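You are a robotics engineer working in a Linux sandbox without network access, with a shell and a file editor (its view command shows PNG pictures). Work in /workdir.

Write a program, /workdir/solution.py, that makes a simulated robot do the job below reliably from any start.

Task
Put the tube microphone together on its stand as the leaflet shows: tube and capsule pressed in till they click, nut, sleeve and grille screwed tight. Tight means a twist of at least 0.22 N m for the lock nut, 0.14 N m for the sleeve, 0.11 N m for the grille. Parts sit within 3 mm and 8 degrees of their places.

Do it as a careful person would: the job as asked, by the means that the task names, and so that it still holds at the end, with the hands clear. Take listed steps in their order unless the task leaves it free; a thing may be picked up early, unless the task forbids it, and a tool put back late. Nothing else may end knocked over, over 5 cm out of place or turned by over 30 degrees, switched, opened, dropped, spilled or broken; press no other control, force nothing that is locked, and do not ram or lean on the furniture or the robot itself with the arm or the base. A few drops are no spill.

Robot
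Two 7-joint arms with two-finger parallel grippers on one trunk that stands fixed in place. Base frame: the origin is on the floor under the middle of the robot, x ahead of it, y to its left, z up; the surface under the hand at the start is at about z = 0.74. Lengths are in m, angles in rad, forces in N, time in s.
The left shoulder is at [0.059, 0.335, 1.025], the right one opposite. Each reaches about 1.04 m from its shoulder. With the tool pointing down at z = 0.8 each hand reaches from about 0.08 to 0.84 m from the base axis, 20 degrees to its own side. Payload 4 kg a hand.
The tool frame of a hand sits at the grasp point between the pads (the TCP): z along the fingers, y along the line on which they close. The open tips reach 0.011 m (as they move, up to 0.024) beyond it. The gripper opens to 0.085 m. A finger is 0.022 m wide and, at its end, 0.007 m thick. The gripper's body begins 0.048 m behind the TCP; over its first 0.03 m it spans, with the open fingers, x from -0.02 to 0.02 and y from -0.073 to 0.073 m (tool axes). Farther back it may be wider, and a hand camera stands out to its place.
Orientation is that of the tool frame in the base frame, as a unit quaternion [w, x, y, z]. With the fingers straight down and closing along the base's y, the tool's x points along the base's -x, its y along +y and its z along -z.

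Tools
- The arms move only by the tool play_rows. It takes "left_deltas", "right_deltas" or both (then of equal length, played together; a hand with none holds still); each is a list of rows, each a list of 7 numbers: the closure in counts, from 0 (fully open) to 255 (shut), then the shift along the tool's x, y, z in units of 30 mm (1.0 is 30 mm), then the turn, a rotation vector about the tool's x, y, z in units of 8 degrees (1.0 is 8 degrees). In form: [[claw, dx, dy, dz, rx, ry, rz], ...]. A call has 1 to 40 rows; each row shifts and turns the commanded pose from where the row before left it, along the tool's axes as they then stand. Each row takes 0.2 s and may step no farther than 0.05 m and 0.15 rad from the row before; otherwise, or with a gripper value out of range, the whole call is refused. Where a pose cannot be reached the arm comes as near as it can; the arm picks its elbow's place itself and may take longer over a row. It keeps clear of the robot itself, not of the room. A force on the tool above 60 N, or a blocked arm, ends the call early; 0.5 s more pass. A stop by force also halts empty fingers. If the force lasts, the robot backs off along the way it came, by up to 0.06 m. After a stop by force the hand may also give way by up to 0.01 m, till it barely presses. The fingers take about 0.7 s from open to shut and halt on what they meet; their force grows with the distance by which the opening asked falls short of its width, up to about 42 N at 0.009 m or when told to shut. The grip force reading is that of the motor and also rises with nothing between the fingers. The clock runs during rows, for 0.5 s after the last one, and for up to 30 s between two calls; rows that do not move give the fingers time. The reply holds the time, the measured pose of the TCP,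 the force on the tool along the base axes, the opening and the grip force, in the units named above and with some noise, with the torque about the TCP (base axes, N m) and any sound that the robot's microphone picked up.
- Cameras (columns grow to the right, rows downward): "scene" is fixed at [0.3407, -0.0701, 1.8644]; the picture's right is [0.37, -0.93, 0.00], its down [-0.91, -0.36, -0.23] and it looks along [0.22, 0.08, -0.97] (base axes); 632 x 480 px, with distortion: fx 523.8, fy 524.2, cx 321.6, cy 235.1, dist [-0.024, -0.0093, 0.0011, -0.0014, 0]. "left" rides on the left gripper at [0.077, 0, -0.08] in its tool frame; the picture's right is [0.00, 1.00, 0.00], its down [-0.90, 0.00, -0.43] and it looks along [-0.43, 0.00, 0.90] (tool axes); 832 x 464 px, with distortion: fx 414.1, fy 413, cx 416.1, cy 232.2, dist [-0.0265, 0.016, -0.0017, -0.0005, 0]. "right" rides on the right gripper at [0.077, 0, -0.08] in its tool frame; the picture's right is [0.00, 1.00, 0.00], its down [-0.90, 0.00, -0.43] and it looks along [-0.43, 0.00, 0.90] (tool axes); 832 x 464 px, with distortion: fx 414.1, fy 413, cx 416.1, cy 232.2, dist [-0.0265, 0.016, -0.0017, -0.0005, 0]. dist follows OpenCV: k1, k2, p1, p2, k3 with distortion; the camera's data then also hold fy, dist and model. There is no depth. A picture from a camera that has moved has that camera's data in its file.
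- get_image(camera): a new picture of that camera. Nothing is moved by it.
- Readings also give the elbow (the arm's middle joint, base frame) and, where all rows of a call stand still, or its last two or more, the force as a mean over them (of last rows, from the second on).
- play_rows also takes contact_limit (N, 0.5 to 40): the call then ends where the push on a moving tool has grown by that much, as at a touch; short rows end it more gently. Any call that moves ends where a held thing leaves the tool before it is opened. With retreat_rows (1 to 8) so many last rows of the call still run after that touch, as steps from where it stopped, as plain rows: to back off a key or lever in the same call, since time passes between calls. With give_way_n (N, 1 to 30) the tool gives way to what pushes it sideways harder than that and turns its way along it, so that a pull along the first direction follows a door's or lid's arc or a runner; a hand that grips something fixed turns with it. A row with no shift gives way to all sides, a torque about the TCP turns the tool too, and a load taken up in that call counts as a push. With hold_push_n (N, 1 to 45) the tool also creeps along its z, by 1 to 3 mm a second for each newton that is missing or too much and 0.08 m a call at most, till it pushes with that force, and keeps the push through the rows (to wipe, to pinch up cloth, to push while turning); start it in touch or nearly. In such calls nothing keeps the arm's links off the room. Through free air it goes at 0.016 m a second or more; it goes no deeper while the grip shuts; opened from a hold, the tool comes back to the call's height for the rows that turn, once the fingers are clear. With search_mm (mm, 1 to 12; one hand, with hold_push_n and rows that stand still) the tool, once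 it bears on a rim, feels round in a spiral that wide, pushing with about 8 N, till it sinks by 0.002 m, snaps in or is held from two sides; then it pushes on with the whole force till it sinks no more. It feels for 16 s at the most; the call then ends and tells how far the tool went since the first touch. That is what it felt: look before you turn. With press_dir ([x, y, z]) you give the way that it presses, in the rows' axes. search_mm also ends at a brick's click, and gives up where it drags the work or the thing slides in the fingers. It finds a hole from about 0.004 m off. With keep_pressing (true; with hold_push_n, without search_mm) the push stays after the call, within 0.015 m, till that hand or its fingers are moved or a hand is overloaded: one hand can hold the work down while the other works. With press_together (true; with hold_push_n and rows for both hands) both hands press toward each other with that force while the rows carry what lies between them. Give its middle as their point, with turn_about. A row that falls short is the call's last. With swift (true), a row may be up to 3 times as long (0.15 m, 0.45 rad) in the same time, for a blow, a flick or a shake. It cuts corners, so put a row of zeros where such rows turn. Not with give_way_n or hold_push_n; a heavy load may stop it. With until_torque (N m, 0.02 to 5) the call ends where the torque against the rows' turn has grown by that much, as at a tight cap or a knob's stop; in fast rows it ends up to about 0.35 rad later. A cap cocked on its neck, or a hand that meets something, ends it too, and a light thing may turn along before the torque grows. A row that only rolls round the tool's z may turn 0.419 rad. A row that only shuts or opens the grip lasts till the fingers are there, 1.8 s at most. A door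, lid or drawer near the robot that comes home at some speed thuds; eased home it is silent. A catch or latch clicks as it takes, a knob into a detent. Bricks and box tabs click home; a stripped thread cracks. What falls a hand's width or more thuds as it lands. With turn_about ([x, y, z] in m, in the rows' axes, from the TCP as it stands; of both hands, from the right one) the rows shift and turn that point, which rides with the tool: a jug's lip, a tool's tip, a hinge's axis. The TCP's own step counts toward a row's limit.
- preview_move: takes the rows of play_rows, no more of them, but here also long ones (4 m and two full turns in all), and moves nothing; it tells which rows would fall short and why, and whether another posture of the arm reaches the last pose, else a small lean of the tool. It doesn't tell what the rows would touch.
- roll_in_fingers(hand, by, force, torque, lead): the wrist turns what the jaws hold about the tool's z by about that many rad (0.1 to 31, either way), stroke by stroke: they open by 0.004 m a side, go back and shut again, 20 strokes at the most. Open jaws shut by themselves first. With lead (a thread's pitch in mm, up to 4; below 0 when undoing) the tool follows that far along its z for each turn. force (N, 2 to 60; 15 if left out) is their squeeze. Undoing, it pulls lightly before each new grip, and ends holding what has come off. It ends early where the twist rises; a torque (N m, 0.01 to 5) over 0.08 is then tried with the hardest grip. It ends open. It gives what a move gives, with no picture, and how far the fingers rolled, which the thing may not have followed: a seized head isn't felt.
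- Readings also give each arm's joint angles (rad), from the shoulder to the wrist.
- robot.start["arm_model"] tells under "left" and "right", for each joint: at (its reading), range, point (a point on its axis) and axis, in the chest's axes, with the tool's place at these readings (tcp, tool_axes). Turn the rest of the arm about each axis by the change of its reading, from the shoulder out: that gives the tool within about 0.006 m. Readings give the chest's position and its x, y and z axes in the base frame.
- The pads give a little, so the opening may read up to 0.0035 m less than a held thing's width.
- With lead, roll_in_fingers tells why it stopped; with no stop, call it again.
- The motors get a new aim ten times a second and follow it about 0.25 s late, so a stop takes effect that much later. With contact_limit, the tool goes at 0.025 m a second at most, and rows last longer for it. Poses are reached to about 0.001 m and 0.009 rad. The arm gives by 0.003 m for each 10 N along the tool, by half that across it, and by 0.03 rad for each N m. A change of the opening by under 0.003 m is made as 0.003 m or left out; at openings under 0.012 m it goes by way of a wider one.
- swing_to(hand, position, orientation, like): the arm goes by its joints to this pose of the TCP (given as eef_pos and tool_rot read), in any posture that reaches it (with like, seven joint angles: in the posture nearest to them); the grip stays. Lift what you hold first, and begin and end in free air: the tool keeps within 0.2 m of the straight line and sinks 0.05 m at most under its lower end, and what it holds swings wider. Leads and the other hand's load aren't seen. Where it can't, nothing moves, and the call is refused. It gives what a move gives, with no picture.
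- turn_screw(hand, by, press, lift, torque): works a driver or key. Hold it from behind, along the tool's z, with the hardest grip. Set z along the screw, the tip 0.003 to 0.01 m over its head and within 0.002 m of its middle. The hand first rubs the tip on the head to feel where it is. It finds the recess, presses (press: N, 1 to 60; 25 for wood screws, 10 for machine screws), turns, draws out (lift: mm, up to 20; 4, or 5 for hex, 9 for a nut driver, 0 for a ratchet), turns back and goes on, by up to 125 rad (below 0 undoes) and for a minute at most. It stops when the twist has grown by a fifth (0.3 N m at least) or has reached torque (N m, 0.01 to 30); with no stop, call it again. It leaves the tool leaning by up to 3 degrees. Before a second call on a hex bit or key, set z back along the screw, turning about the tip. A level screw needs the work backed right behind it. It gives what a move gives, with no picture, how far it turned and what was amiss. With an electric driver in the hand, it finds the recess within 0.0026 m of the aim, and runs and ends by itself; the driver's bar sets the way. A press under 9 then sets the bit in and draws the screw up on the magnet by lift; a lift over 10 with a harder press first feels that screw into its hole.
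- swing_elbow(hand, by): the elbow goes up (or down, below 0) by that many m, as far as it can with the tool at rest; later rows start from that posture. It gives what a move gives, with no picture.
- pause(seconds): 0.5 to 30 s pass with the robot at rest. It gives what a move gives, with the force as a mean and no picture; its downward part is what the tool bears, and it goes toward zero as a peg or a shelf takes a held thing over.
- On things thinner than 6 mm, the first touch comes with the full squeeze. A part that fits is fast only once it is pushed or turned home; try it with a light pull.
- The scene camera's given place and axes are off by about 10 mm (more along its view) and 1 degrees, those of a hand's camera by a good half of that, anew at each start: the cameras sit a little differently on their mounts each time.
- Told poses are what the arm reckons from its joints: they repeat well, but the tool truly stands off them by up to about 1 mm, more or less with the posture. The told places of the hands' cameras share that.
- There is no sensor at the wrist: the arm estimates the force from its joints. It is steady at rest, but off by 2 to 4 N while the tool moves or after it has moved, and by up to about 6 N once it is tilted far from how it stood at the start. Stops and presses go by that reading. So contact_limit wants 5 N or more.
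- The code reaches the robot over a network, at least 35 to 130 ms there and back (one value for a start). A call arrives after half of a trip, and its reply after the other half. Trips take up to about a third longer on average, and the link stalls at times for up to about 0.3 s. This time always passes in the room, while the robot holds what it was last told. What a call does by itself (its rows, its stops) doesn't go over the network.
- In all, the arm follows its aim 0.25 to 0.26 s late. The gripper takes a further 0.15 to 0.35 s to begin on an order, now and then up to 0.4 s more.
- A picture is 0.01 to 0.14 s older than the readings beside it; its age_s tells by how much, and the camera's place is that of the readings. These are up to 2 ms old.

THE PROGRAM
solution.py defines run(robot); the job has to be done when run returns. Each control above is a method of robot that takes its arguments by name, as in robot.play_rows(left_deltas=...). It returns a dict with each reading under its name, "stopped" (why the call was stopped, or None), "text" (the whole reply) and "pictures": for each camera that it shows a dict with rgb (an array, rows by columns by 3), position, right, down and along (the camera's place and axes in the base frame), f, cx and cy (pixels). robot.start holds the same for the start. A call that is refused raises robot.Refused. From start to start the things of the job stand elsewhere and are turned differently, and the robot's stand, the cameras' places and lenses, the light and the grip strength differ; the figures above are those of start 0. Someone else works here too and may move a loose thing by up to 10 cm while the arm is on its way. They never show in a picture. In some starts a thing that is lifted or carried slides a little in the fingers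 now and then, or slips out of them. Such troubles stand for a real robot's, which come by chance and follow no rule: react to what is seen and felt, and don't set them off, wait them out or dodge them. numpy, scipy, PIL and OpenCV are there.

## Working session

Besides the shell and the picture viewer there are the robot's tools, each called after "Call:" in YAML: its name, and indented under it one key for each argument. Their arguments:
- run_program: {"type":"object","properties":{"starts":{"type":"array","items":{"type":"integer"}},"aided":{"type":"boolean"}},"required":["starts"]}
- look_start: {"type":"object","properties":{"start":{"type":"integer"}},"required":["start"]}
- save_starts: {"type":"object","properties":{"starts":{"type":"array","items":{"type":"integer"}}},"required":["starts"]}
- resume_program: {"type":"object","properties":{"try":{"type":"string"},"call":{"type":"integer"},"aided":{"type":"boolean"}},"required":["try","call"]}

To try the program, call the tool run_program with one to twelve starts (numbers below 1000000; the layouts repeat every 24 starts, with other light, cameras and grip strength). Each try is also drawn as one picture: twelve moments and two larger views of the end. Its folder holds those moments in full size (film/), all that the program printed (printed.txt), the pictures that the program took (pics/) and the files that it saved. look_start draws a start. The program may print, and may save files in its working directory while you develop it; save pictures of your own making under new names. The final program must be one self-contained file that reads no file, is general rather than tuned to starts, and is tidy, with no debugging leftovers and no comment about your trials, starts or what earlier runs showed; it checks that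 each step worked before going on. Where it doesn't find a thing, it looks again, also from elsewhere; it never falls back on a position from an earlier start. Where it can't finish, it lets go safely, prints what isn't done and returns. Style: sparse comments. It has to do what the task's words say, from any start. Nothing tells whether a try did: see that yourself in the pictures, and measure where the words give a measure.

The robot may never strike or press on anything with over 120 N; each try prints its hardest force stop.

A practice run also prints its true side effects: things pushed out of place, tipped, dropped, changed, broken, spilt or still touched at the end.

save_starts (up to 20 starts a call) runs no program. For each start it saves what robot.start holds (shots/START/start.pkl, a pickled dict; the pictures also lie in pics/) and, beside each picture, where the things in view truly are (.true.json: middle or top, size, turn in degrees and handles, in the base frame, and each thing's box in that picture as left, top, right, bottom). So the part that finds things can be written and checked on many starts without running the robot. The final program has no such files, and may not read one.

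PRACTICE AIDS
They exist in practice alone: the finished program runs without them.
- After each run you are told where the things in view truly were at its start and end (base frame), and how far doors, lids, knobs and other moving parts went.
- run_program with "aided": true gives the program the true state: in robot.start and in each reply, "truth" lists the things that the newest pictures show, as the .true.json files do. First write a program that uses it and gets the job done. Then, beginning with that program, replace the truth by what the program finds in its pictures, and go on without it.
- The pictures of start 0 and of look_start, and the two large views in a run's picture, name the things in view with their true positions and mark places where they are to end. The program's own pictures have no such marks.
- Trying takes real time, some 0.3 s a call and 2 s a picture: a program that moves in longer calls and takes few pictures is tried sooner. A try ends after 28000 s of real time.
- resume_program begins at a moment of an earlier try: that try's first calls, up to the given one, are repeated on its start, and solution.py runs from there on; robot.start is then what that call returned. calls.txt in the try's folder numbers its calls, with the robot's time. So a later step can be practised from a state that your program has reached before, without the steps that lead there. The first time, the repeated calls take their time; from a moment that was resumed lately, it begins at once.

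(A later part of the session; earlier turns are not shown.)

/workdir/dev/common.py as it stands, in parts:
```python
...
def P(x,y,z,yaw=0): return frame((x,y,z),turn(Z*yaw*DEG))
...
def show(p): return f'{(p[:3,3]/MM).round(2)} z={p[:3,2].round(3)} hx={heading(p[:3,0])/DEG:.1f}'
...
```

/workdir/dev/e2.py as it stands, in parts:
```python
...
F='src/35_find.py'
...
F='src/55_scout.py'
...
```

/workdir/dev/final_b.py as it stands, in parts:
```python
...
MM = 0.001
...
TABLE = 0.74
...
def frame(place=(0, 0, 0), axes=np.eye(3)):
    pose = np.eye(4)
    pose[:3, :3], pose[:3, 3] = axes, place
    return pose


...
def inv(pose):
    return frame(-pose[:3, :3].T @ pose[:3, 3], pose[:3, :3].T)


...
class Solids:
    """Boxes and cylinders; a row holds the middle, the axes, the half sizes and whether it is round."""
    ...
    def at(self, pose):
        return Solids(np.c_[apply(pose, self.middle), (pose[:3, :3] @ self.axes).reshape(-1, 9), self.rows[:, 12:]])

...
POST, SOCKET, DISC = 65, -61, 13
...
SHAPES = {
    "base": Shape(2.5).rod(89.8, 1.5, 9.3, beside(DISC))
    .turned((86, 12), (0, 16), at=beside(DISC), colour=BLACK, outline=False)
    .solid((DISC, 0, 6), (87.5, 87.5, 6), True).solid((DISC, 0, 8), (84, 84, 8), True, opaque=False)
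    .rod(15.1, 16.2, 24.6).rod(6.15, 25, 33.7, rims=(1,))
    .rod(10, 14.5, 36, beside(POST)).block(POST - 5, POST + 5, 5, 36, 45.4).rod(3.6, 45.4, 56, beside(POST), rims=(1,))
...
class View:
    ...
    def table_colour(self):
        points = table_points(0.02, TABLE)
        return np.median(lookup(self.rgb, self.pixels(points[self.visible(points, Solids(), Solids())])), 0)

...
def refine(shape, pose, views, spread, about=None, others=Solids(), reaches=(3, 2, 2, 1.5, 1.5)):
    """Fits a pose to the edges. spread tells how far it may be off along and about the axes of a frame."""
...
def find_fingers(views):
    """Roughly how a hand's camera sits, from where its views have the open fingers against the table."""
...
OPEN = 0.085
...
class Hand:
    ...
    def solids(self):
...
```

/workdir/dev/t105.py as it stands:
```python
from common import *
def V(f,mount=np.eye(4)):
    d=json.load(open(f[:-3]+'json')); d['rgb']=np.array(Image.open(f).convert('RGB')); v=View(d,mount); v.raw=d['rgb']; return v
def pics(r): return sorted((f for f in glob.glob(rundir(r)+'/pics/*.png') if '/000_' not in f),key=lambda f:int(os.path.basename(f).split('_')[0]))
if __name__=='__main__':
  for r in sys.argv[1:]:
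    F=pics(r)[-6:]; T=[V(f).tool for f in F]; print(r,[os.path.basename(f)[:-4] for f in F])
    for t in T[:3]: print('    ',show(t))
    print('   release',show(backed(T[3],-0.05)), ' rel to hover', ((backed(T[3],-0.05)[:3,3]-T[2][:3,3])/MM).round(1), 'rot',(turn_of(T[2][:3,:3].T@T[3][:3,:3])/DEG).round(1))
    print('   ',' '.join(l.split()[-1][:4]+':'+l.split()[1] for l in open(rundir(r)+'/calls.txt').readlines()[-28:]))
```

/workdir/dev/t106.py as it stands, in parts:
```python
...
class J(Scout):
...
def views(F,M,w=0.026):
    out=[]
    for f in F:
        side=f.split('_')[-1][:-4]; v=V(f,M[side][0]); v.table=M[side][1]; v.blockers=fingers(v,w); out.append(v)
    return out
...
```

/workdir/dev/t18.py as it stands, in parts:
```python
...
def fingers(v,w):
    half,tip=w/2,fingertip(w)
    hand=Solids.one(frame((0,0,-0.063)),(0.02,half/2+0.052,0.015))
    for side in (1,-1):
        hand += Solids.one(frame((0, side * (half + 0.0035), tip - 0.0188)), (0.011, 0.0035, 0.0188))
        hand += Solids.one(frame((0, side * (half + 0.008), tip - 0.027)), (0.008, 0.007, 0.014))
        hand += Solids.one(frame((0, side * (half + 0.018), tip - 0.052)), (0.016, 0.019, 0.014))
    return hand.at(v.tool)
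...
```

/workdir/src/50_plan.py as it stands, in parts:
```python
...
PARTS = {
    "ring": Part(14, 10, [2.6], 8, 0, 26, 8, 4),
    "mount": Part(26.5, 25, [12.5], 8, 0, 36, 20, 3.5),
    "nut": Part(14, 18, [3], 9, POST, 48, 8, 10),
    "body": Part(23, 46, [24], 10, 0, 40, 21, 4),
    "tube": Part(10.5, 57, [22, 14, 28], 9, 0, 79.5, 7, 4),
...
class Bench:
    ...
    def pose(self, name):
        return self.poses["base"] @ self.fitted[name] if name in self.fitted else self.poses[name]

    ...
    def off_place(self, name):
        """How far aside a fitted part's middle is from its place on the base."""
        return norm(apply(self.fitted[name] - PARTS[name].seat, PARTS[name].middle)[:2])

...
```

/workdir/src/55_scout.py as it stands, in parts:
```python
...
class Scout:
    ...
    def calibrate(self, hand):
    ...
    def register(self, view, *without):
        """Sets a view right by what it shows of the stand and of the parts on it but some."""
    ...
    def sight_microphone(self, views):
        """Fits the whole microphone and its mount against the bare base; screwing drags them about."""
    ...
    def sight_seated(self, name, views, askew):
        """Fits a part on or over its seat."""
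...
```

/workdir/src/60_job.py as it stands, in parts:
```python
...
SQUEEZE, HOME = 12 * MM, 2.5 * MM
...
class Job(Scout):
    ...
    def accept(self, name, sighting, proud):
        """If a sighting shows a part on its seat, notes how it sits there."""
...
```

```bash
cd /workdir; cat src/50_plan.py
```

```text
# ---------------------------------------------------------------- the bench and what the hands can do on it

class Part:
    """How a part is gripped and where it belongs on the base (mm).

    lows: how high over its foot the pads may begin; bite: how far the tips pass its axis;
    sinks: how far it goes into or over the part below; proud: how high it may still stand once it is in.
    """

    def __init__(self, radius, length, lows, bite, x, seat, sinks, proud):
        self.radius, self.length, self.lows, self.bite = radius * MM, length * MM, np.array(lows) * MM, bite * MM
        self.seat, self.sinks, self.proud = frame((x * MM, 0, seat * MM)), sinks * MM, proud * MM
        self.middle, self.squat = Z * self.length / 2, length <= 2 * radius
        self.lying = frame(Z * self.radius) @ spin(Y, -90 * DEG) @ frame(-self.middle)
        self.flipped = frame(Z * self.length) @ spin(X, np.pi)

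    def tool(self, lean, low, bite):
        """The tool's pose in the part's frame; at no lean it points down the part's axis."""
        height = low + bite * abs(np.cos(lean)) + 11 * MM * abs(np.sin(lean))
        return frame(Z * height) @ spin(Y, lean) @ frame(axes=DOWN) @ frame(Z * (bite - fingertip(2 * self.radius)))


PARTS = {
    "ring": Part(14, 10, [2.6], 8, 0, 26, 8, 4),
    "mount": Part(26.5, 25, [12.5], 8, 0, 36, 20, 3.5),
    "nut": Part(14, 18, [3], 9, POST, 48, 8, 10),
    "body": Part(23, 46, [24], 10, 0, 40, 21, 4),
    "tube": Part(10.5, 57, [22, 14, 28], 9, 0, 79.5, 7, 4),
    "sleeve": Part(23, 86, [38, 50, 22], 16, 0, 78, 57, 5.8),
    "capsule": Part(12, 29, [9.5], 9, 0, 158, 6, 3.7),
    "grille": Part(23, 58, [8, 17], 16, 0, 156, 31, 5.8),
    "filter": Part(6, 212, [80, 66], 12, SOCKET, 17, 22, 19),
}
KEYED = {"mount": (0,), "filter": (0, np.pi)}
MICROPHONE = ("body", "tube", "sleeve", "capsule", "grille")
BEARERS = {"body": "mount", "tube": "body", "sleeve": "body", "capsule": "sleeve", "grille": "sleeve"}
STAND_OFF, RISE, FILTER_FOOT = 0.08, 0.04, 4 * MM


class Bench:
    """Where the things are: loose ones in the room's frame, fitted ones on the base."""

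    def __init__(self):
        self.poses, self.fitted, self.missing = {}, {}, set(SHAPES)

    def note(self, name, pose):
        self.poses[name] = pose
        self.missing.discard(name)

    def rig(self, *names):
        """Things of the stand as one shape in the base's frame."""
        rig = Shape()
        for name in names:
            rig.join(SHAPES[name], self.fitted.get(name, np.eye(4)))
        return rig

    def shape(self, name):
        return self.rig(name, *self.fitted) if name == "base" else SHAPES[name]

    def pose(self, name):
        return self.poses["base"] @ self.fitted[name] if name in self.fitted else self.poses[name]

    def levelled(self, name):
        """A part's pose; a round one that lies is turned about its axis so that its x axis points up."""
        pose = self.pose(name)
        if stands(pose) or name in KEYED:
            return pose
        side = unit(np.cross(pose[:3, 2], Z))
        return frame(pose[:3, 3], np.array([np.cross(side, pose[:3, 2]), side, pose[:3, 2]]).T)

    def seat(self, name):
        aside = self.fitted[BEARERS[name]][:3, 3] * (1, 1, 0) if BEARERS.get(name) in self.fitted else 0
        return self.poses["base"] @ shifted(PARTS[name].seat, aside)

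    def off_place(self, name):
        """How far aside a fitted part's middle is from its place on the base."""
        return norm(apply(self.fitted[name] - PARTS[name].seat, PARTS[name].middle)[:2])

    def disc(self):
        """The top of the base's disc: its middle and its radius."""
        return apply(self.poses["base"], (DISC * MM, 0, 16 * MM)), 0.1

    def on_base(self, name):
        middle, reach = self.disc()
        return norm((apply(self.poses[name], PARTS[name].middle) - middle)[:2]) < reach

    def names(self, without):
        return [name for name in [*self.poses, *self.fitted] if name not in without]

    def hulls(self, *without):
        return sum((SHAPES[name].hull.at(self.pose(name)) for name in self.names(without)), Solids())

    def screens(self, *without):
        without = {*without, *self.missing}
        without |= set(self.fitted) if "base" in without else set()
        return sum((SHAPES[name].solids.at(self.pose(name)) for name in self.names(without)), Solids())

    def free_spots(self, name, near):
        """A few roomy places on the table: near a point, and where both hands reach."""
        points = table_points(0.03, TABLE)
        points = points[(np.abs(points[:, :2] - (0.5, 0.07)) < (0.15, 0.4)).all(1)]
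        room = self.hulls(name).distance(points + 0.02 * Z) - PARTS[name].length / 2
        worth, spots = np.minimum(room, 0.08) - 0.2 * (room < 0.03), []
        for wish, pull in ((near, 0.06), (near, 0.06), ((0.45, 0, TABLE), 0.25), ((0.45, 0, TABLE), 0.25)):
            spots.append(points[(worth - pull * norm(points - wish)).argmax()])
            worth[norm(points - spots[-1]) < 0.1] = -1
        return spots


def stands(pose):
    return abs(pose[2, 2]) > 0.7


def backed(tools, by):
    return tools @ frame(-Z * by)


def raised(tools, by):
    return frame(Z * by) @ tools


def spins(angles):
    return np.array([spin(Z, angle) for angle in angles])


def clearance(paths, width, solids, floor=TABLE):
    """For each path of tool poses, the least gap of the gripper to the solids; negative if it meets the floor."""
    balls = gripper_balls(width)
    points = spread_over(paths, balls)
    gap, live = np.full(len(paths), -1.0), (points[..., 2] - balls[:, 3]).min((1, 2)) > floor
    if live.any():
        margins = np.where(np.arange(len(balls)) < 24, 0, 2 * MM)
        gap[live] = (solids.distance(points[live]) - balls[:, 3] - margins).min((1, 2))
    return gap


def crowding(gap):
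    return np.where(gap > 0.5 * MM, 3 * np.maximum(1 - gap / (10 * MM), 0) ** 2, np.inf)


class Grasp:
    """A way to hold a part: the tool's pose in its frame, the width between the pads and how it is liked."""

    def __init__(self, tool, width, cost, key):
        self.tool, self.width, self.cost, self.key = tool, width, cost, key


class Move:
    """A tool pose with the opening and the posture in which to go for it."""

    def __init__(self, cost, tool, opening, posture):
        self.cost, self.tool, self.opening, self.posture = cost, tool, opening, posture


class Plan:
    def __init__(self, cost=np.inf, hand=None, grasp=None, pick=None, place=None):
        self.cost, self.hand, self.grasp, self.pick, self.place = cost, hand, grasp, pick, place


def cheapest(options):
    return min(options, key=lambda option: option.cost, default=Plan())


def side_grasps(name, pose):
    """Grasps on the round wall of a part as it rests."""
    part, grasps = PARTS[name], []
    flipped = stands(pose) and pose[2, 2] < 0
    if flipped:
        leans = (45, 60)
    elif stands(pose):
        leans = (75, 85, 60) if name == "filter" else (0, 10, 20, 35, 50, 70)
    else:
        leans = (45, 60, 30, 90, 120, 135) if name in ("ring", "nut", "body") else (75, 90, 60, 45, 105, 120, 135)
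    for lean, k, shallow in itertools.product({*leans, *(-a for a in leans)}, range(len(part.lows)), (0, 1)):
        sin, cos = abs(np.sin(lean * DEG)), abs(np.cos(lean * DEG))
        bite = 5.5 * MM if shallow else part.bite
        if (flipped or not stands(pose)) and not (name == "filter" and shallow):
            bite = min(bite, (part.radius - 2 * MM - 11 * MM * cos) / sin)
        if bite > 3 * MM and not (shallow and bite < 5 * MM):
            tool = part.tool(lean * DEG, part.lows[k], bite)
            cost = 0.8 * abs(abs(lean) - leans[0]) * DEG + 0.4 * k + 0.8 * shallow
            if lean < -40:  # the camera would hang below the hand, and see little of the seat
                cost += 2 if name == "filter" else 0.7
            grasps.append(Grasp(part.flipped @ tool if flipped else tool, 2 * part.radius, cost, (lean, k)))
    return sorted(grasps, key=lambda grasp: grasp.cost)


def end_grasps(name, pose):
    """Grasps on both ends of a lying part, for one that lies too close beside something."""
    part = PARTS[name]
    if stands(pose) or part.length > OPEN - 0.015:
        return []
    across, tip = frame(part.middle) @ spin(Y, 90 * DEG), fingertip(part.length)
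    return [Grasp(across @ frame((0, aside * MM, 0), DOWN) @ spin(Z, side * 90 * DEG) @ frame(Z * (bite - tip)),
                  part.length, 1.5 + abs(aside) / 8 + k, ("ends", side))
            for k, bite in enumerate((min(part.radius - 3 * MM, 9 * MM), 4 * MM))
            for aside, side in itertools.product((0, 3.5, -3.5, 7, -7, 9.5, -9.5), (1, -1))]


def rated(hand, paths, cost, solids):
    """Adds the arm's cost to that of the paths; also gives the postures to start them in."""
    postures, live = np.zeros((len(paths), 7)), np.isfinite(cost)
    cost = cost.copy()
    if live.any():
        arm, postures[live] = hand.rate(paths[live], solids)
        cost[live] += arm
    return cost, postures


def rate_reaches(tools, local, name, width, others, gaps):
    """Rates tool poses as places to shut or open the fingers on a part, coming or going along the tool's z."""
    sweeps, own = (np.stack([backed(poses, by) for by in (0, 0.012, 0.03, 0.055, STAND_OFF)], 1) for poses in (tools, local))
    shut = crowding(clearance(np.stack([raised(tools, by) for by in (0, 0.025, 0.05)], 1), width, others) + 2 * MM)
    live = np.isfinite(shut)
    openings = np.minimum(width + np.array(gaps) * MM, OPEN)
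    costs = np.full((len(gaps), len(tools)), np.inf)
    for k, opening in enumerate(openings if live.any() else ()):
        gap = np.minimum(clearance(sweeps[live], opening, others),
                         clearance(own[live], opening, SHAPES[name].hull, -np.inf) + 3 * MM)
        costs[k, live] = crowding(gap) + 0.5 * (1 - gaps[k] / max(gaps)) ** 2
    return np.maximum(costs.min(0), shut), openings[costs.argmin(0)]


def rate_picks(hand, bench, name, grasp, turns):
    """A Move for each turn about the part's axis from which it may be picked up."""
    pose, others = bench.levelled(name), bench.hulls(name) + ROOM
    local = spins(turns) @ grasp.tool
    tools = pose @ local
    cost, openings = rate_reaches(tools, local, name, grasp.width, others, (24, 14, 8))
    cost += 0 if stands(pose) else 2.5 * np.abs(dot(tools[:, :3, 2], pose[:3, 1]))
    paths = np.stack([backed(tools, STAND_OFF), backed(tools, STAND_OFF / 2), tools, raised(tools, 0.05)], 1)
    cost, postures = rated(hand, paths, cost, others)
    return [Move(*row) for row in zip(cost, tools, openings, postures)]


def rate_places(hand, bench, name, grasp, targets, turns, rise):
    """A Move for each target and each turn about the part's axis with which it may be lowered there."""
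    others = bench.hulls(name) + ROOM
    local = np.tile(spins(turns) @ grasp.tool, (len(targets), 1, 1))
    tools = np.repeat(targets, len(turns), 0) @ local
    cost, openings = rate_reaches(tools, local, name, grasp.width, others, (14, 8))
    paths = np.stack([raised(tools, rise), raised(tools, rise / 2), tools, backed(tools, 0.05)], 1)
    live = np.isfinite(cost)
    cost[live] += crowding(clearance(paths[live, :2], grasp.width, others) + 4 * MM)
    cost, postures = rated(hand, paths, cost, others)
    return [Move(*row) for row in zip(cost, tools, openings, postures)]


ROUND = np.arange(24) * 15 * DEG


def plan_transfer(hands, bench, name, dislike):
    """The best way to bring a part from where it rests to its seat."""
    best, turns = Plan(), np.arange(144) * 2.5 * DEG if name == "filter" else ROUND
    for grasp, hand in itertools.product(side_grasps(name, bench.poses[name]), hands):
        cost = grasp.cost + dislike[hand.side, grasp.key]
        if cost + 0.7 > best.cost:
            continue
        picks = rate_picks(hand, bench, name, grasp, turns)
        if cost + cheapest(picks).cost >= best.cost:
            continue
        places = rate_places(hand, bench, name, grasp, [bench.seat(name)], turns, PARTS[name].sinks + RISE)
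        if name in KEYED:
            pairs = [(pick, places[(k + round(angle / turns[1])) % len(turns)])
                     for k, pick in enumerate(picks) for angle in KEYED[name]]
        else:
            pairs = [(cheapest(picks), cheapest(places))]
        best = cheapest([best] + [Plan(cost + a.cost + b.cost, hand, grasp, a, b) for a, b in pairs])
    return best


def rate_holder(hand, bench, name, grasp):
    """The Move that stands the held filter in its holder."""
    if name != "filter" or "holder" not in bench.poses:
        return Plan()
    return cheapest(rate_places(hand, bench, name, grasp, [raised(bench.poses["holder"], FILTER_FOOT)], KEYED[name], 0.05))


def rate_retakes(hand, bench, name, places):
    """For each place where a part might be put down, what it would cost the hand to bring it on from there."""
    others, costs = bench.hulls(name) + ROOM, np.full(len(places), 10.0)
    for grasp in side_grasps(name, places[0])[:5]:
        tools = places @ grasp.tool
        cost = rate_reaches(tools, np.broadcast_to(grasp.tool, tools.shape), name, grasp.width, others, (14,))[0] + grasp.cost
        if cost.min() + 0.5 < costs.min():
            seatings = rate_places(hand, bench, name, grasp, [bench.seat(name)], KEYED.get(name, ROUND[::2]), RISE)
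            cost += min(cheapest(seatings).cost, rate_holder(hand, bench, name, grasp).cost + 1.5, 5)
            costs = np.minimum(costs, rated(hand, np.stack([backed(tools, STAND_OFF), tools], 1), cost, others)[0])
    return costs


def resting_places(hands, bench, name, near):
    """Poses in which a part might stand or lie on the table, and how bad each is for taking it again."""
    part, places, costs = PARTS[name], [], []
    for rest, usual, possible in ((np.eye(4), part.squat, part.radius > 0.013), (part.lying, not part.squat, name != "mount")):
        if possible:
            places.append(np.array([frame(spot) @ turned @ rest
                                    for spot in bench.free_spots(name, near) for turned in spins(ROUND[::3])]))
            costs.append(np.min([rate_retakes(hand, bench, name, places[-1]) for hand in hands], 0) + (not usual))
    return np.concatenate(places), np.concatenate(costs)


def rate_lays(hand, bench, name, grasp, places, costs):
    """The best Move that puts a held part down in one of the places, or the filter in its holder."""
    moves = rate_places(hand, bench, name, grasp, places, (0, np.pi), 0.05)
    for move, more in zip(moves, np.repeat(costs, 2)):
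        move.cost += more
    return cheapest(moves + [rate_holder(hand, bench, name, grasp)])


def plan_shift(hands, bench, name, dislike):
    """The best way to take a part out of an awkward place and put it down where it is easy to grip."""
    pose, best = bench.poses[name], Plan()
    turns = ROUND if stands(pose) else np.r_[-6:7, 18:31] * 7.5 * DEG
    grasps = [] if stands(pose) and name == "filter" else side_grasps(name, pose) + end_grasps(name, pose)
    plans = [Plan(0.3 * grasp.cost + dislike[hand.side, grasp.key], hand, grasp,
                  cheapest(rate_picks(hand, bench, name, grasp, turns))) for grasp in grasps for hand in hands]
    places, costs = resting_places(hands, bench, name, pose[:3, 3])
    for plan in sorted(plans, key=lambda plan: plan.cost + plan.pick.cost):
        if plan.cost + plan.pick.cost + 0.5 >= best.cost:
            break
        plan.cost += plan.pick.cost + rate_lays(plan.hand, bench, name, plan.grasp, places, costs).cost
        best = cheapest([best, plan])
    return best


def plan_hold(hands, bench, name):
    """The best way to grip a part that is to stay where it is."""
    return cheapest(Plan(grasp.cost + pick.cost, hand, grasp, pick) for grasp in side_grasps(name, bench.pose(name))
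                    for hand in hands for pick in rate_picks(hand, bench, name, grasp, ROUND))


def plan_push(hands, bench, name):
    """How to push on the top of a seated part with the shut fingers."""
    top, others, plans = raised(bench.seat(name), PARTS[name].length), bench.hulls(name) + ROOM, []
    for lean, hand in itertools.product((0, 12, -12, 25, -25), hands):
        local = spins(ROUND) @ spin(Y, lean * DEG) @ backed(frame(axes=DOWN), fingertip(0))
        paths = np.stack([raised(top @ local, by) for by in (0.05, 0.025, 0)], 1)
        cost, postures = rated(hand, paths, crowding(clearance(paths, 0, others)), others)
        k = cost.argmin()
        plans.append(Plan(cost[k] + 0.04 * abs(lean), hand, None, Move(cost[k], paths[k, -1], 0, postures[k])))
    return cheapest(plans)


def plan_strokes(hands, bench, name, low, bite):
    """How to turn a part on its seat clockwise: the plan's pick is where a stroke begins, its place how far it goes."""
    part, others, step = PARTS[name], bench.hulls(name) + ROOM, 10 * DEG
    best = Plan()
    for lean, hand in itertools.product((0, 8, -8, 16, -16, 25, -25, 35, -35, 50, -50), hands):
        if 0.8 + 0.03 * abs(lean) > best.cost:
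            break
        local = spins(-np.arange(36) * step) @ part.tool(lean * DEG, low, bite)
        tools = bench.seat(name) @ local
        crowd, _ = rate_reaches(tools, local, name, 2 * part.radius, others, (12,))
        q = hand.chain.inverse(np.stack([tools, raised(tools, 0.01), backed(tools, 0.05)], 1))
        cost = hand.chain.strain(q).max(1) + crowd[:, None]
        q, backed_off, live = q[:, 0], q[:, 2], np.isfinite(cost)
        cost[live] += np.where(hand.arm_gap(hand.chain.forward(q[live])[1], others) > 0.03, 0, np.inf)
        smooth = np.nan_to_num(np.abs(np.roll(q, -1, 0) - q), nan=9).max(2) < 0.45
        worst = cost
        for count in range(1, 29 if lean == 0 else 15):
            worst = np.maximum(np.where(np.roll(smooth, 1 - count, 0), worst, np.inf), np.roll(cost, -count, 0))
            k, branch = np.unravel_index(worst.argmin(), worst.shape)
            total = worst[k, branch] + 3 / (count * step) + 0.03 * abs(lean)
            if total < best.cost:
                start = Move(total, tools[k], 2 * part.radius + 0.012, backed_off[k, branch])
                best = Plan(total, hand, Grasp(local[k], 2 * part.radius, 0, lean), start, count * step)
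    return best


def rate_looks(hand, bench, point, distance, tilts, without):
    """Moves that point the hand's camera at a point."""
    tools = []
    for tilt, way in [(t * DEG, w) for t in tilts for w in (ROUND[::2] if t else [0])]:
        tipped = turn(np.array([np.cos(way), np.sin(way), 0]) * tilt)
        tools += [frame(point, tipped @ turn(Z * roll) @ DOWN) @ frame(-Z * distance) @ inv(CAMERA) for roll in ROUND[::2]]
    tools, solids = np.array(tools), bench.hulls() + ROOM
    cost = crowding(clearance(tools[:, None], OPEN, solids, TABLE + 0.055) / 3 - 5 * MM)
    screens = bench.screens(*without)
    around = point + 0.015 * np.array([X, Y, -X, -Y, Z])
    cost += [2 * screens.hide(around, (tool @ CAMERA)[:3, 3]).mean() if np.isfinite(c) else 0 for tool, c in zip(tools, cost)]
    cost, postures = rated(hand, tools[:, None], cost, solids)
    return [Move(c, tool, OPEN, q) for c, tool, q in zip(cost, tools, postures) if np.isfinite(c)]
```

```bash
cd /workdir; cat dev/t113.py; echo ------; cat dev/t110.py; echo ------; cat dev/t108.py; echo -----; cat dev/wrap.py; echo ----; cat dev/full.py; echo ----; cat dev/build.py; ls /tmp/*.pkl; ls runs | tail -20
```

```text
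from t106 import *
r='045_start727'; base=P(0.570,0.084,TABLE,-179+90)@frame((-DISC*MM,0,0)); F=pics(r)
def f(n): return [x for x in F if os.path.basename(x).startswith(f'{n:03d}_')][0]
own=[V(f(n)) for n in (4,6,11)]; table=np.median([v.table_colour() for v in own],0); near=[V(f(n)) for n in (56,59,62)]
for v in own+near: v.table=table; v.blockers=fingers(v,OPEN)
m,bb,s,_=calibrate(near,base,find_fingers(own)); m,bb,s,_=calibrate(near,bb,m); M={'left':(m,table,bb)}
j=J(); B=j.bench; B.missing=set(); B.poses['base']=bb
for n in PARTS: B.fitted[n]=PARTS[n].seat
rest=sum((SHAPES[n].solids.at(B.pose(n)) for n in PARTS),Solids())
vs=views(F[-2:],M,OPEN)
for group in ([vs[0]],[vs[1]],vs):
    p,s=refine(SHAPES['base'],bb,group,(2e-3,2e-3,3e-4,1e-4,1e-4,0.02),None,rest,(4,3,2,2,1.5,1.5)); print('base',show(p),round(s,2))
B.poses['base']=p
for n in ('mount','nut','body','sleeve','grille','filter'):
    q,s=refine(SHAPES[n],B.pose(n),vs,(2e-3,2e-3,2e-3)+((0.02,)*3 if n in KEYED else (0.003,0.003,1e-4)),None,B.screens(n),(5,4,3,2,2,1.5,1.5)); off=inv(B.pose(n))@q
    print(n,show(off),apply(off,PARTS[n].middle)[:2]/MM,round(s,2))
------
from t7 import *
R=pickle.load(open('sv_truth.pkl','rb')); LF=pickle.load(open('leaflets.pkl','rb'))
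for s in range(100,124):
    mounts,poses=R[s]; job=Job(mock(s)); B=job.bench; t0=time.time()
    for n,p in poses.items(): B.note(n,p)
    B.note('leaflet',LF[s])
    for n in PARTS:
        if n=='filter': h=job.choose(n,None).hand
        del B.poses[n]; B.fitted[n]=PARTS[n].seat
    t0=time.time(); p=plan_hold(job.hands,B,'filter'); t1=time.time()-t0
    seat=B.seat('filter'); line=f'{s} hold {p.cost:.1f} {p.hand.side} {p.grasp.key} dir {(seat[:3,:3].T@p.pick.tool[:3,2]).round(2)} {t1:.1f}s'
    moves=rate_looks(h,B,apply(seat,PARTS['filter'].middle),0.22,(0,15,30,45),('filter',))
    for along in seat[:3,:2].T[::-1]:
        def cost(move):
            sight = (move.tool @ CAMERA)[:3, 2]
            return move.cost+4*(abs(np.arccos(-sight[2] * 0.9999) - 45 * DEG) - abs(dot(sight, along)))
        m=min(moves,key=cost); line+=f' | {h.side} {(seat[:3,:3].T@(m.tool@CAMERA)[:3,2]).round(2)} {m.cost:.1f}'
    print(line,flush=True)
------
from common import *
import time
from t106 import J
def load_cases():
    out=[]
    for r,bv,vs in pickle.load(open('/tmp/fcases.pkl','rb')):
        b=Bench(); vars(b).update(bv); j=J(); j.bench=b; V=[]
        for d in vs:
            T=d['told']; pic=dict(rgb=d['rgb'],position=T[:3,3],right=T[:3,0],down=T[:3,1],along=T[:3,2],f=d['focal'][0],fy=d['focal'][1],cx=d['centre'][0],cy=d['centre'][1],dist=d['lens'])
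            bl=Solids(); vars(bl).update(d['blockers'])
            v=View(pic,d['mount'],bl,d['table']); v.raw=d['rgb']; V.append(v)
        yield r,j,V
def fine(j,views):
    name='filter'; shape,screens,seat=SHAPES[name],j.bench.screens(name),j.bench.seat(name)
    shifts = np.arange(-3 * MM, min(PARTS[name].sinks, 0.03) + 6 * MM, 1.4 * MM)[:, None] * Z
    poses = [seat @ frame(axes=turn(lean + Z * roll * DEG)) for lean in grid(2.8 * DEG, 0.7 * DEG) for roll in (-3, 0, 3)]
    spread=(4e-4,4e-4,3e-3,0.02,0.02,0.04)
    fits=[refine(shape,pose,views,spread,None,screens,(6,4,3,2,1.5,1.5)) for pose,_ in peaks(shape,poses,views,shifts,screens,3,300,5)]
    return max(fits,key=lambda f:f[1])
def row(j,pose,s):
    off=inv(j.bench.seat('filter'))@pose
    return f"mid {(apply(off,PARTS['filter'].middle)[:2]/MM).round(1)!s:12} foot {(off[:3,3]/MM).round(1)!s:18} rot {(turn_of(off[:3,:3])/DEG).round(1)!s:18} {s:.2f}"
if __name__=='__main__':
  for r,j,V in load_cases():
    t=time.time(); s=j.sight_seated('filter',V,False); t1=time.time(); f=fine(j,V); t2=time.time()
    print(f'{r:14}',row(j,s.pose,s.support),'|',row(j,*f),f'{t1-t:.1f} {t2-t1:.1f}',flush=True)
-----

# ================= dev harness
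import pickle, base64, time as _time, os
np.set_printoptions(suppress=True, linewidth=200, precision=4)
class Spy:
    def __init__(self, robot, n=0):
        self._r = robot; self.start = robot.start; self.Refused = robot.Refused; self.n = n; self.f = open('log.txt', 'w'); self.loud = False
    def __getattr__(self, name):
        def call(**k):
            short = {a: (f'{len(b)} rows claw {b[-1][0]:.0f} sum {np.sum(b,0)[1:].round(2)}' if a.endswith('deltas') else np.round(b, 3).tolist() if isinstance(b, list) else b) for a, b in k.items() if a != 'like'}
            try: r = getattr(self._r, name)(**k)
            except self.Refused as e:
                self.f.write(f'REFUSED {name} {short} {e}\n'); self.f.flush(); raise
            self.n += 1
            h = k.get('hand') or ('left' if 'left_deltas' in k else 'right' if 'right_deltas' in k else None)
            line = f'#{self.n} {name} ' + ' '.join(f'{b}' if a.endswith('deltas') or a in ('hand', 'camera') else f'{a}={b}' for a, b in short.items() if name != 'swing_to' or a == 'hand')
            if 'time' in r: line += f' t={r["time"]}'
            if h: line += f' pos={r[h+"_eef_pos"]} F={r[h+"_wrist_force"]} T={r[h+"_wrist_torque"]} w={r[h+"_gripper_width"]} g={r[h+"_gripper_force"]}'
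            extra = [l for l in r['text'].split('\n') if l and not l.startswith(('left_', 'right_', 'time:', 'chest')) and 'joints allow' not in l] if name != 'get_image' else []
            other = {a: b for a, b in r.items() if not a.startswith(('left_', 'right_', 'chest')) and a not in ('time', 'text', 'pictures', 'taken', 'truth', 'stopped') and 'joints allow' not in a and b}
            line += f' | {extra} {list(other)}' if extra or other else ''
            self.f.write(line + '\n'); self.f.flush()
            if self.loud: print(line)
            return r
        return call
def say(*a):
    print(*a); SPY.f.write('  ' + ' '.join(map(str, a)) + '\n'); SPY.f.flush()
def show(p): return f'{(p[:3,3]/MM).round(1)} z={p[:3,2].round(3)} hx={heading(p[:3,0])/DEG:.1f}'
def overlay(tag, views, items, others=Solids(), size=480):
    ims = []
    for v in views:
        im = (255*(np.clip(v.rgb, 0, 255)/255.)**0.6).astype(np.uint8)
        U = [v.outline(s, p, others)[1] for s, p in items]; allu = np.vstack(U)
        if len(allu) == 0: allu = np.array([[0, 0], v.size])
        c = (allu.min(0)+allu.max(0))/2; r = (allu.max(0)-allu.min(0)).max()/2*1.1+12; zoom = size/2/r; o = c-r
        im = cv2.warpAffine(im, np.array([[zoom, 0, -o[0]*zoom], [0, zoom, -o[1]*zoom]]), (size, size), flags=cv2.INTER_CUBIC)
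        for u in U:
            for a in u: cv2.circle(im, tuple(int(t) for t in np.round((a-o)*zoom*16)), 10, (0, 255, 0), -1, cv2.LINE_AA, 4)
        cv2.putText(im, f'{SPY.n} {tag}', (4, 16), 0, 0.55, (255, 255, 0), 1, cv2.LINE_AA)
        ims.append(im)
    overlay.k += 1
    cv2.imwrite(f'ov_{SPY.n:03d}_{overlay.k:03d}_{tag}.jpg', ims[-1][..., ::-1])
overlay.k = 0
def note(*a): SPY.f.write('  ' + ' '.join(map(str, a)) + '\n'); SPY.f.flush()
def patch(cls, name):
    def deco(f):
        old = getattr(cls, name); setattr(cls, name, lambda self, *a, **k: f(old, self, *a, **k))
    return deco
def sg(s): return f'sup {s.support:.2f} col {s.colour:.2f}' + ('' if s.credible else ' NO')
LAST = []
_best_of = best_of
def best_of(s): b = _best_of(s); LAST[:] = [b, list(s)]; return b
_refine = refine
SUP = []
def refine(*a, **k): r = _refine(*a, **k); SUP.append(r[1]); del SUP[:-5]; return r
_calibrate = calibrate
def calibrate(views, base, mount):
    r = _calibrate(views, base, mount); note('calibrate', (r[0][:3, 3] / MM).round(1), (turn_of(r[0][:3, :3]) / DEG).round(2), show(r[1]), np.round(r[2:], 2)); return r
@patch(Job, 'hunt')
def _(old, self, name, views, upset):
    s = old(self, name, views, upset); note('hunt', name, s.pose is not None and show(s.pose), sg(s)); return s
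@patch(Job, 'spot')
def _(old, self, name, view, *a, **k):
    p = self.bench.poses[name]; ok = old(self, name, view, *a, **k); s = LAST[0]
    if name == 'filter' and self.in_holder(): note('spot filter in holder', ok, round(SUP[-1], 2)); overlay('spot_filter', [view], [(SHAPES[name], self.bench.poses[name])], self.bench.screens(name)); return ok
    note('spot', name, show(s.pose), 'moved', ((s.pose[:3, 3] - p[:3, 3]) / MM).round(1), round(apart(s.pose, p)[1] / DEG, 1), sg(s), [round(float(x.support), 2) for x in LAST[1]])
    overlay('spot_' + name, [view], [(self.bench.shape(name), s.pose)], self.bench.screens(name)); return ok
@patch(Job, 'fit_held')
def _(old, self, hand, view, doubt):
    h = old(self, hand, view, doubt); d = inv(hand.held) @ h
    note('held', hand.cargo, 'slid', ((h[:3, 3] - hand.held[:3, 3]) / MM).round(1), 'turned', (turn_of(h[:3, :3] @ hand.held[:3, :3].T) / DEG).round(1), 'sup', np.round(SUP[-2:], 2))
    overlay('held_' + hand.cargo, [view], [(SHAPES[hand.cargo], view.tool @ h)], self.bench.screens()); return h
@patch(Job, 'sight_base')
def _(old, self, views, name):
    B = self.bench; p = B.poses['base']; b = BEARERS.get(name); ok = old(self, views, name); q = B.poses['base']
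    note('base', 'moved', ((q[:3, 3] - p[:3, 3]) / MM).round(1), round(wrapped(heading(q[:3, 0]) - heading(p[:3, 0])) / DEG, 2), 'sup', np.round(SUP[-3 if b and ok else -2:], 2), (B.fitted[b][:3, 3] / MM).round(1) if b else '', '' if ok else 'GONE')
    overlay('base', views[-1:], [(B.shape('base'), q)], B.screens('base')); return ok
@patch(Job, 'sight_seated')
def _(old, self, name, views, askew):
    s = old(self, name, views, askew); note('seated', name, show(inv(self.bench.seat(name)) @ s.pose), sg(s), len(views), askew)
    overlay('seated_' + name, views[-1:], [(SHAPES[name], s.pose)], self.bench.screens(name)); return s
@patch(Job, 'choose')
def _(old, self, name, e):
    t = _time.time(); p = old(self, name, e); note('plan', name, round(p.cost, 1), p.hand.side, p.grasp.key, 'direct' if p.place else 'SHIFT', f'open {p.pick.opening / MM:.0f} {_time.time() - t:.0f}s'); return p
@patch(Job, 'lower')
def _(old, self, hand, tool, *a):
    r = old(self, hand, tool, *a); note('lowered', hand.cargo, round(r / MM, 1)); return r
@patch(Job, 'stroke')
def _(old, self, plan, *a):
    r = old(self, plan, *a); note('stroke', plan.grasp.key, np.round(a[1:], 2), '->', round(r[0], 2), int(r[1])); return r
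@patch(Job, 'recover')
def _(old, self):
    e = sys.exc_info()[1]; note('RECOVER', e)
    if e is not None:
        k = len(self.done); TROUBLES[k] += 1
        if TROUBLES[k] > MAXT or _time.time() - T0 > 5000: raise Abort()
    return old(self)
class Abort(BaseException): pass
TROUBLES = collections.Counter(); MAXT = 6
@patch(Job, 'assemble')
def _(old, self):
    try: return old(self)
    except Exception:
        import traceback; say(traceback.format_exc()[-1500:]); raise
@patch(Job, 'work_on')
def _(old, self, name):
    checkpoint(self, name); note('==', name, f'real {_time.time() - T0:.0f}s'); return old(self, name)
@patch(Job, 'place')
def _(old, self, hand): return old(self, hand)
import sys; T0 = _time.time()
def checkpoint(job, tag, **more):
    job.hands[0].call('pause', seconds=0.5)
    keep = lambda d: {k: v for k, v in d.items() if k not in ('robot', 'other', 'reading', 'hands', 'bench', 'chain', 'grasp', 'unexplored', 'explore', 'work_on')}
    pickle.dump(dict(job=keep(vars(job)), bench=vars(job.bench), hands=[keep(vars(h)) for h in job.hands], chains=[vars(h.chain) for h in job.hands], n=SPY.n, more=more), open(f'state_{SPY.n:03d}_{tag}.pkl', 'wb'))
def restore(robot):
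    global SPY
    s = min((pickle.loads(base64.b64decode(x)) for x in STATE), key=lambda s: sum(norm(h['aim'][:3, 3] - robot.start[h['side'] + '_eef_pos']) for h in s['hands'])); SPY = Spy(robot, s['n'])
    job = Job.__new__(Job); vars(job).update(s['job']); job.bench = Bench(); job.unexplored = Solids(); vars(job.bench).update(s['bench']); job.hands = []
    for d, c in zip(s['hands'], s['chains']):
        h = Hand.__new__(Hand); vars(h).update(d); h.robot = SPY; h.reading = robot.start; h.grasp = None; 'aim' in d or h.lose_aim(); h.chain = Chain.__new__(Chain); vars(h.chain).update(c); job.hands.append(h)
    job.hands[0].other, job.hands[1].other = job.hands[::-1]
    job.more = s['more']; vars(job).setdefault('wound', 0); vars(job).setdefault('choice', None); vars(job).setdefault('reseated', set())
    return job
def begin(robot):
    global SPY
    if STATE: return restore(robot)
    SPY = Spy(robot); return Job(SPY)
def truth(job, *names, cam='scene'):
    r = SPY.get_image(camera=cam)
    say('TRUTH', *[f"{t['name']} {t['centre']} yaw {t['yaw']} tilt {t['tilt']} ft {t.get('foot_top_z')};" for t in (r.get('truth') or {} if isinstance(r.get('truth'), list) else (r.get('truth') or {}).get('things', [])) if any(n in t['name'] for n in names)])
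def inbase(job, hand): return show(inv(job.bench.poses['base']) @ hand.pose @ hand.held)
_twr = tube_way_round
def tube_way_round(p, v):
    q = _twr(p, v); note('tube way', 'kept' if dot(q[:3, 2], p[:3, 2]) > 0 else 'FLIPPED', show(q)); return q
----
_run, _Job = run, Job
def run(robot):
    global Job
    job = begin(robot)
    if STATE:
        job.explore = lambda: True; work = job.work_on; done = list(job.done); job.done = []
        job.work_on = lambda name: name in done or work(name)
    Job = lambda robot: job
    try: _run(SPY)
    except Abort: say('ABORTED')
    print(f'calls {SPY.n} real {_time.time() - T0:.0f}s')
----
import sys,glob,base64
src=''.join(open(f).read() for f in sorted(glob.glob('/workdir/src/*.py')))
if len(sys.argv)>1:
    st=[a for a in sys.argv[1:] if a.endswith('.pkl')]
    src+=f'\nSTATE={[base64.b64encode(open(f,"rb").read()) for f in st]!r}\n'+open('/workdir/dev/wrap.py').read()
    for a in sys.argv[1:]:
        if a.endswith('.py'): src+='\n'+open(a).read()
compile(src,'solution.py','exec')
open('/workdir/solution.py','w').write(src)
/tmp/cal_042_start504.pkl
/tmp/cal_042_start509.pkl
/tmp/cal_042_start512.pkl
/tmp/cal_042_start514.pkl
/tmp/cal_042_start519.pkl
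/tmp/cal_042_start523.pkl
/tmp/fcases.pkl
/tmp/held.pkl
/tmp/nut.pkl
/tmp/strips.pkl
041_start446
042_start504
042_start509
042_start512
042_start514
042_start519
042_start523
043_start512
044_start600
044_start601
044_start605
044_start608
044_start610
044_start615
045_start722
045_start723
045_start724
045_start725
045_start726
045_start727
```

```bash
cd /workdir; python3 dev/build.py dev/full.py; cat dev/common.py; cat dev/t106.py | head -60; cat > dev/t114.py <<'E'
from t106 import *
import time
r='045_start727'; base=P(0.570,0.084,TABLE,-179+90)@frame((-DISC*MM,0,0)); F=pics(r)
def f(n): return [x for x in F if os.path.basename(x).startswith(f'{n:03d}_')][0]
own=[V(f(n)) for n in (4,6,11)]; table=np.median([v.table_colour() for v in own],0); near=[V(f(n)) for n in (56,59,62)]
for v in own+near: v.table=table; v.blockers=fingers(v,OPEN)
m,bb,s,_=calibrate(near,base,find_fingers(own)); m,bb,s,_=calibrate(near,bb,m); M={'left':(m,table,bb)}
j=J(); B=j.bench; B.missing=set(); B.poses['base']=bb
for n in PARTS: B.fitted[n]=PARTS[n].seat
rest=sum((SHAPES[n].solids.at(B.pose(n)) for n in PARTS),Solids())
vs=views(F[-2:],M,OPEN)
p,s=refine(SHAPES['base'],bb,vs,(2e-3,2e-3,3e-4,1e-4,1e-4,0.02),None,rest,(4,3,2,2,1.5,1.5)); print('base',show(p),round(s,2))
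B.poses['base']=p
t=time.time(); j.sight_microphone(vs); print(time.time()-t)
for n in ('mount','sleeve'): print(n,show(inv(PARTS[n].seat)@B.fitted[n]),B.off_place(n)/MM)
for v in vs: j.register(v,'filter')
s=j.sight_seated('filter',vs,False); print(j.accept('filter',s,HOME),B.off_place('filter')/MM)
E
cd dev; time python3 t114.py
```

```text
import glob,pickle,sys,os,time,json
for _f in sorted(glob.glob('/workdir/src/*.py')): exec(compile(open(_f).read(),_f,'exec'))
sys.path.insert(0,'/workdir/dev')
from mont import mont
np.set_printoptions(suppress=True,linewidth=200,precision=4)
def oldviews(d,h):
    x=np.load(d+'/he.npy'); out=[]
    for f in sorted(glob.glob(f'{d}/snap*{h}.pkl')):
        l,r=pickle.load(open(f,'rb')); v=View(r['pictures'][h],nudge(x)); v.reading=l; v.raw=r['pictures'][h]['rgb']; out.append(v)
    return out
def draw(v,items,crop=None,zoom=3,size=None,others=Solids()):
    im=(255*(np.clip(v.rgb,0,255)/255.)**0.6).astype(np.uint8)
    U=[v.outline(s,p,others)[1] for s,p in items]
    allu=np.vstack(U+[np.zeros((0,2))])
    if crop is None: 
        if len(allu)==0: allu=np.array([[0,0],v.size])
        c=(allu.min(0)+allu.max(0))/2; r=(allu.max(0)-allu.min(0)).max()/2*1.1+8; crop=(c[0]-r,c[1]-r,2*r,2*r)
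    if size: zoom=size/crop[2]
    A=np.array([[zoom,0,-crop[0]*zoom],[0,zoom,-crop[1]*zoom]],float)
    im=cv2.warpAffine(im,A,(int(round(crop[2]*zoom)),int(round(crop[3]*zoom))),flags=cv2.INTER_CUBIC)
    for k,u in enumerate(U):
        for a in u: cv2.circle(im,tuple(int(t) for t in np.round((a-crop[:2])*zoom*16)),12,[(0,255,0),(255,0,255),(0,255,255),(255,255,0)][k%4],-1,cv2.LINE_AA,4)
    return im
def P(x,y,z,yaw=0): return frame((x,y,z),turn(Z*yaw*DEG))
def lying(name,x,y,yaw,r,mid): return P(x,y,TABLE+r*MM,yaw)@spin(Y,90*DEG)@frame((0,0,-mid*MM))
from PIL import Image
def rundir(r): return glob.glob(f'/workdir/runs/{r}*')[0]
def runview(r,n,mount=np.eye(4),cam=None):
    f=glob.glob(f'{rundir(r)}/pics/{n:03d}_{cam or "*"}.png')[0]; d=json.load(open(f[:-3]+'json')); d['rgb']=np.array(Image.open(f).convert('RGB'))
    v=View(d,mount); v.tool=v.told@inv(CAMERA); v.raw=d['rgb']; return v
def state(r,tag): return pickle.load(open(glob.glob(f'{rundir(r)}/state_*{tag}.pkl')[-1],'rb'))
def show(p): return f'{(p[:3,3]/MM).round(2)} z={p[:3,2].round(3)} hx={heading(p[:3,0])/DEG:.1f}'
def runview(r,n,mount=np.eye(4),cam=None):
    d=rundir(r); calls=[int(l.split()[0][1:]) for l in open(d+'/log.txt') if l.startswith('#') and 'get_image' in l]
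    F=sorted(f for f in glob.glob(d+'/pics/*.png') if not os.path.basename(f).startswith('000_')); F.sort(key=lambda f:int(os.path.basename(f).split('_')[0]))
    f=F[len(F)-len(calls)+calls.index(n)]; d=json.load(open(f[:-3]+'json')); d['rgb']=np.array(Image.open(f).convert('RGB'))
    v=View(d,mount); v.tool=v.told@inv(CAMERA); v.raw=d['rgb']; return v
from t105 import *
from t18 import fingers, save
class J(Scout):
    def __init__(s): s.bench=Bench()
BASE={'042_start504':(0.680,0.024,169),'042_start509':(0.711,0.147,95),'042_start514':(0.647,0.102,-92),'042_start519':(0.639,0.243,-97),'042_start523':(0.647,0.126,-174),'042_start512':(0.526,0.227,90)}
TRUE={'042_start504':(0.697,0.097),'042_start509':(0.785,0.156),'042_start514':(0.574,0.103),'042_start519':(0.567,0.255),'042_start523':(0.641,0.199),'042_start512':(0.600,0.229)}
def setup(r):
    x,y,t=BASE[r]; base=P(x,y,TABLE,t+90)@frame((-DISC*MM,0,0)); F=pics(r); cf=f'/tmp/cal_{r}.pkl'
    if not os.path.exists(cf):
        M={}
        for side,(a,b) in (('left',(0,9)),('right',(3,6))):
            own=[V(f) for f in F[a:a+3]]; table=np.median([v.table_colour() for v in own],0); near=[V(f) for f in F[b:b+3]]
            for v in own+near: v.table=table; v.blockers=fingers(v,OPEN)
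            m=calibrate(own,base,find_fingers(own))[0]; m,bb,s,_=calibrate(near,base,m); M[side]=(m,table,bb)
        pickle.dump(M,open(cf,'wb'))
    M=pickle.load(open(cf,'rb')); j=J(); j.bench.missing=set(); j.bench.poses['base']=base
    for n in PARTS: j.bench.fitted[n]=PARTS[n].seat
    return j,M,F
def views(F,M,w=0.026):
    out=[]
    for f in F:
        side=f.split('_')[-1][:-4]; v=V(f,M[side][0]); v.table=M[side][1]; v.blockers=fingers(v,w); out.append(v)
    return out
def judge(j,vs):
    j.sight_base(vs[:1],'filter')
    for v in vs: j.register(v,'filter')
    for askew in (False,True):
        s=j.sight_seated('filter',vs,askew); off=inv(j.bench.seat('filter'))@s.pose
        print('    ',askew,show(off),'mid',(apply(off,PARTS['filter'].middle)[:2]/MM).round(1),f'{s.support:.2f}')
if __name__=='__main__':
  for r in BASE:
    j,M,F=setup(r); print(r,'true',(apply(inv(j.bench.seat('filter')),np.r_[TRUE[r],0.86])[:2]/MM).round(1))
    judge(j,views(F[-2:],M))
    if '512' in r:
        j,M,F=setup(r); judge(j,views([f for f in F if '/392_' in f or '/398_' in f],M,0.021))
base [570.84  98.1  739.76] z=[ 0. -0.  1.] hx=-89.1 0.51
0.5954394340515137
mount [0.39 0.78 0.  ] z=[ 0. -0.  1.] hx=-0.6 0.8736105990869888
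sleeve [1.03 1.42 0.  ] z=[0. 0. 1.] hx=0.0 1.7566534200682686Traceback (most recent call last):
  File "/workdir/dev/t114.py", line 17, in <module>
    s=j.sight_seated('filter',vs,False); print(j.accept('filter',s,HOME),B.off_place('filter')/MM)
                                               ^^^^^^^^
AttributeError: 'J' object has no attribute 'accept'

real	0m7.992s
user	0m7.731s
sys	0m0.275s
```

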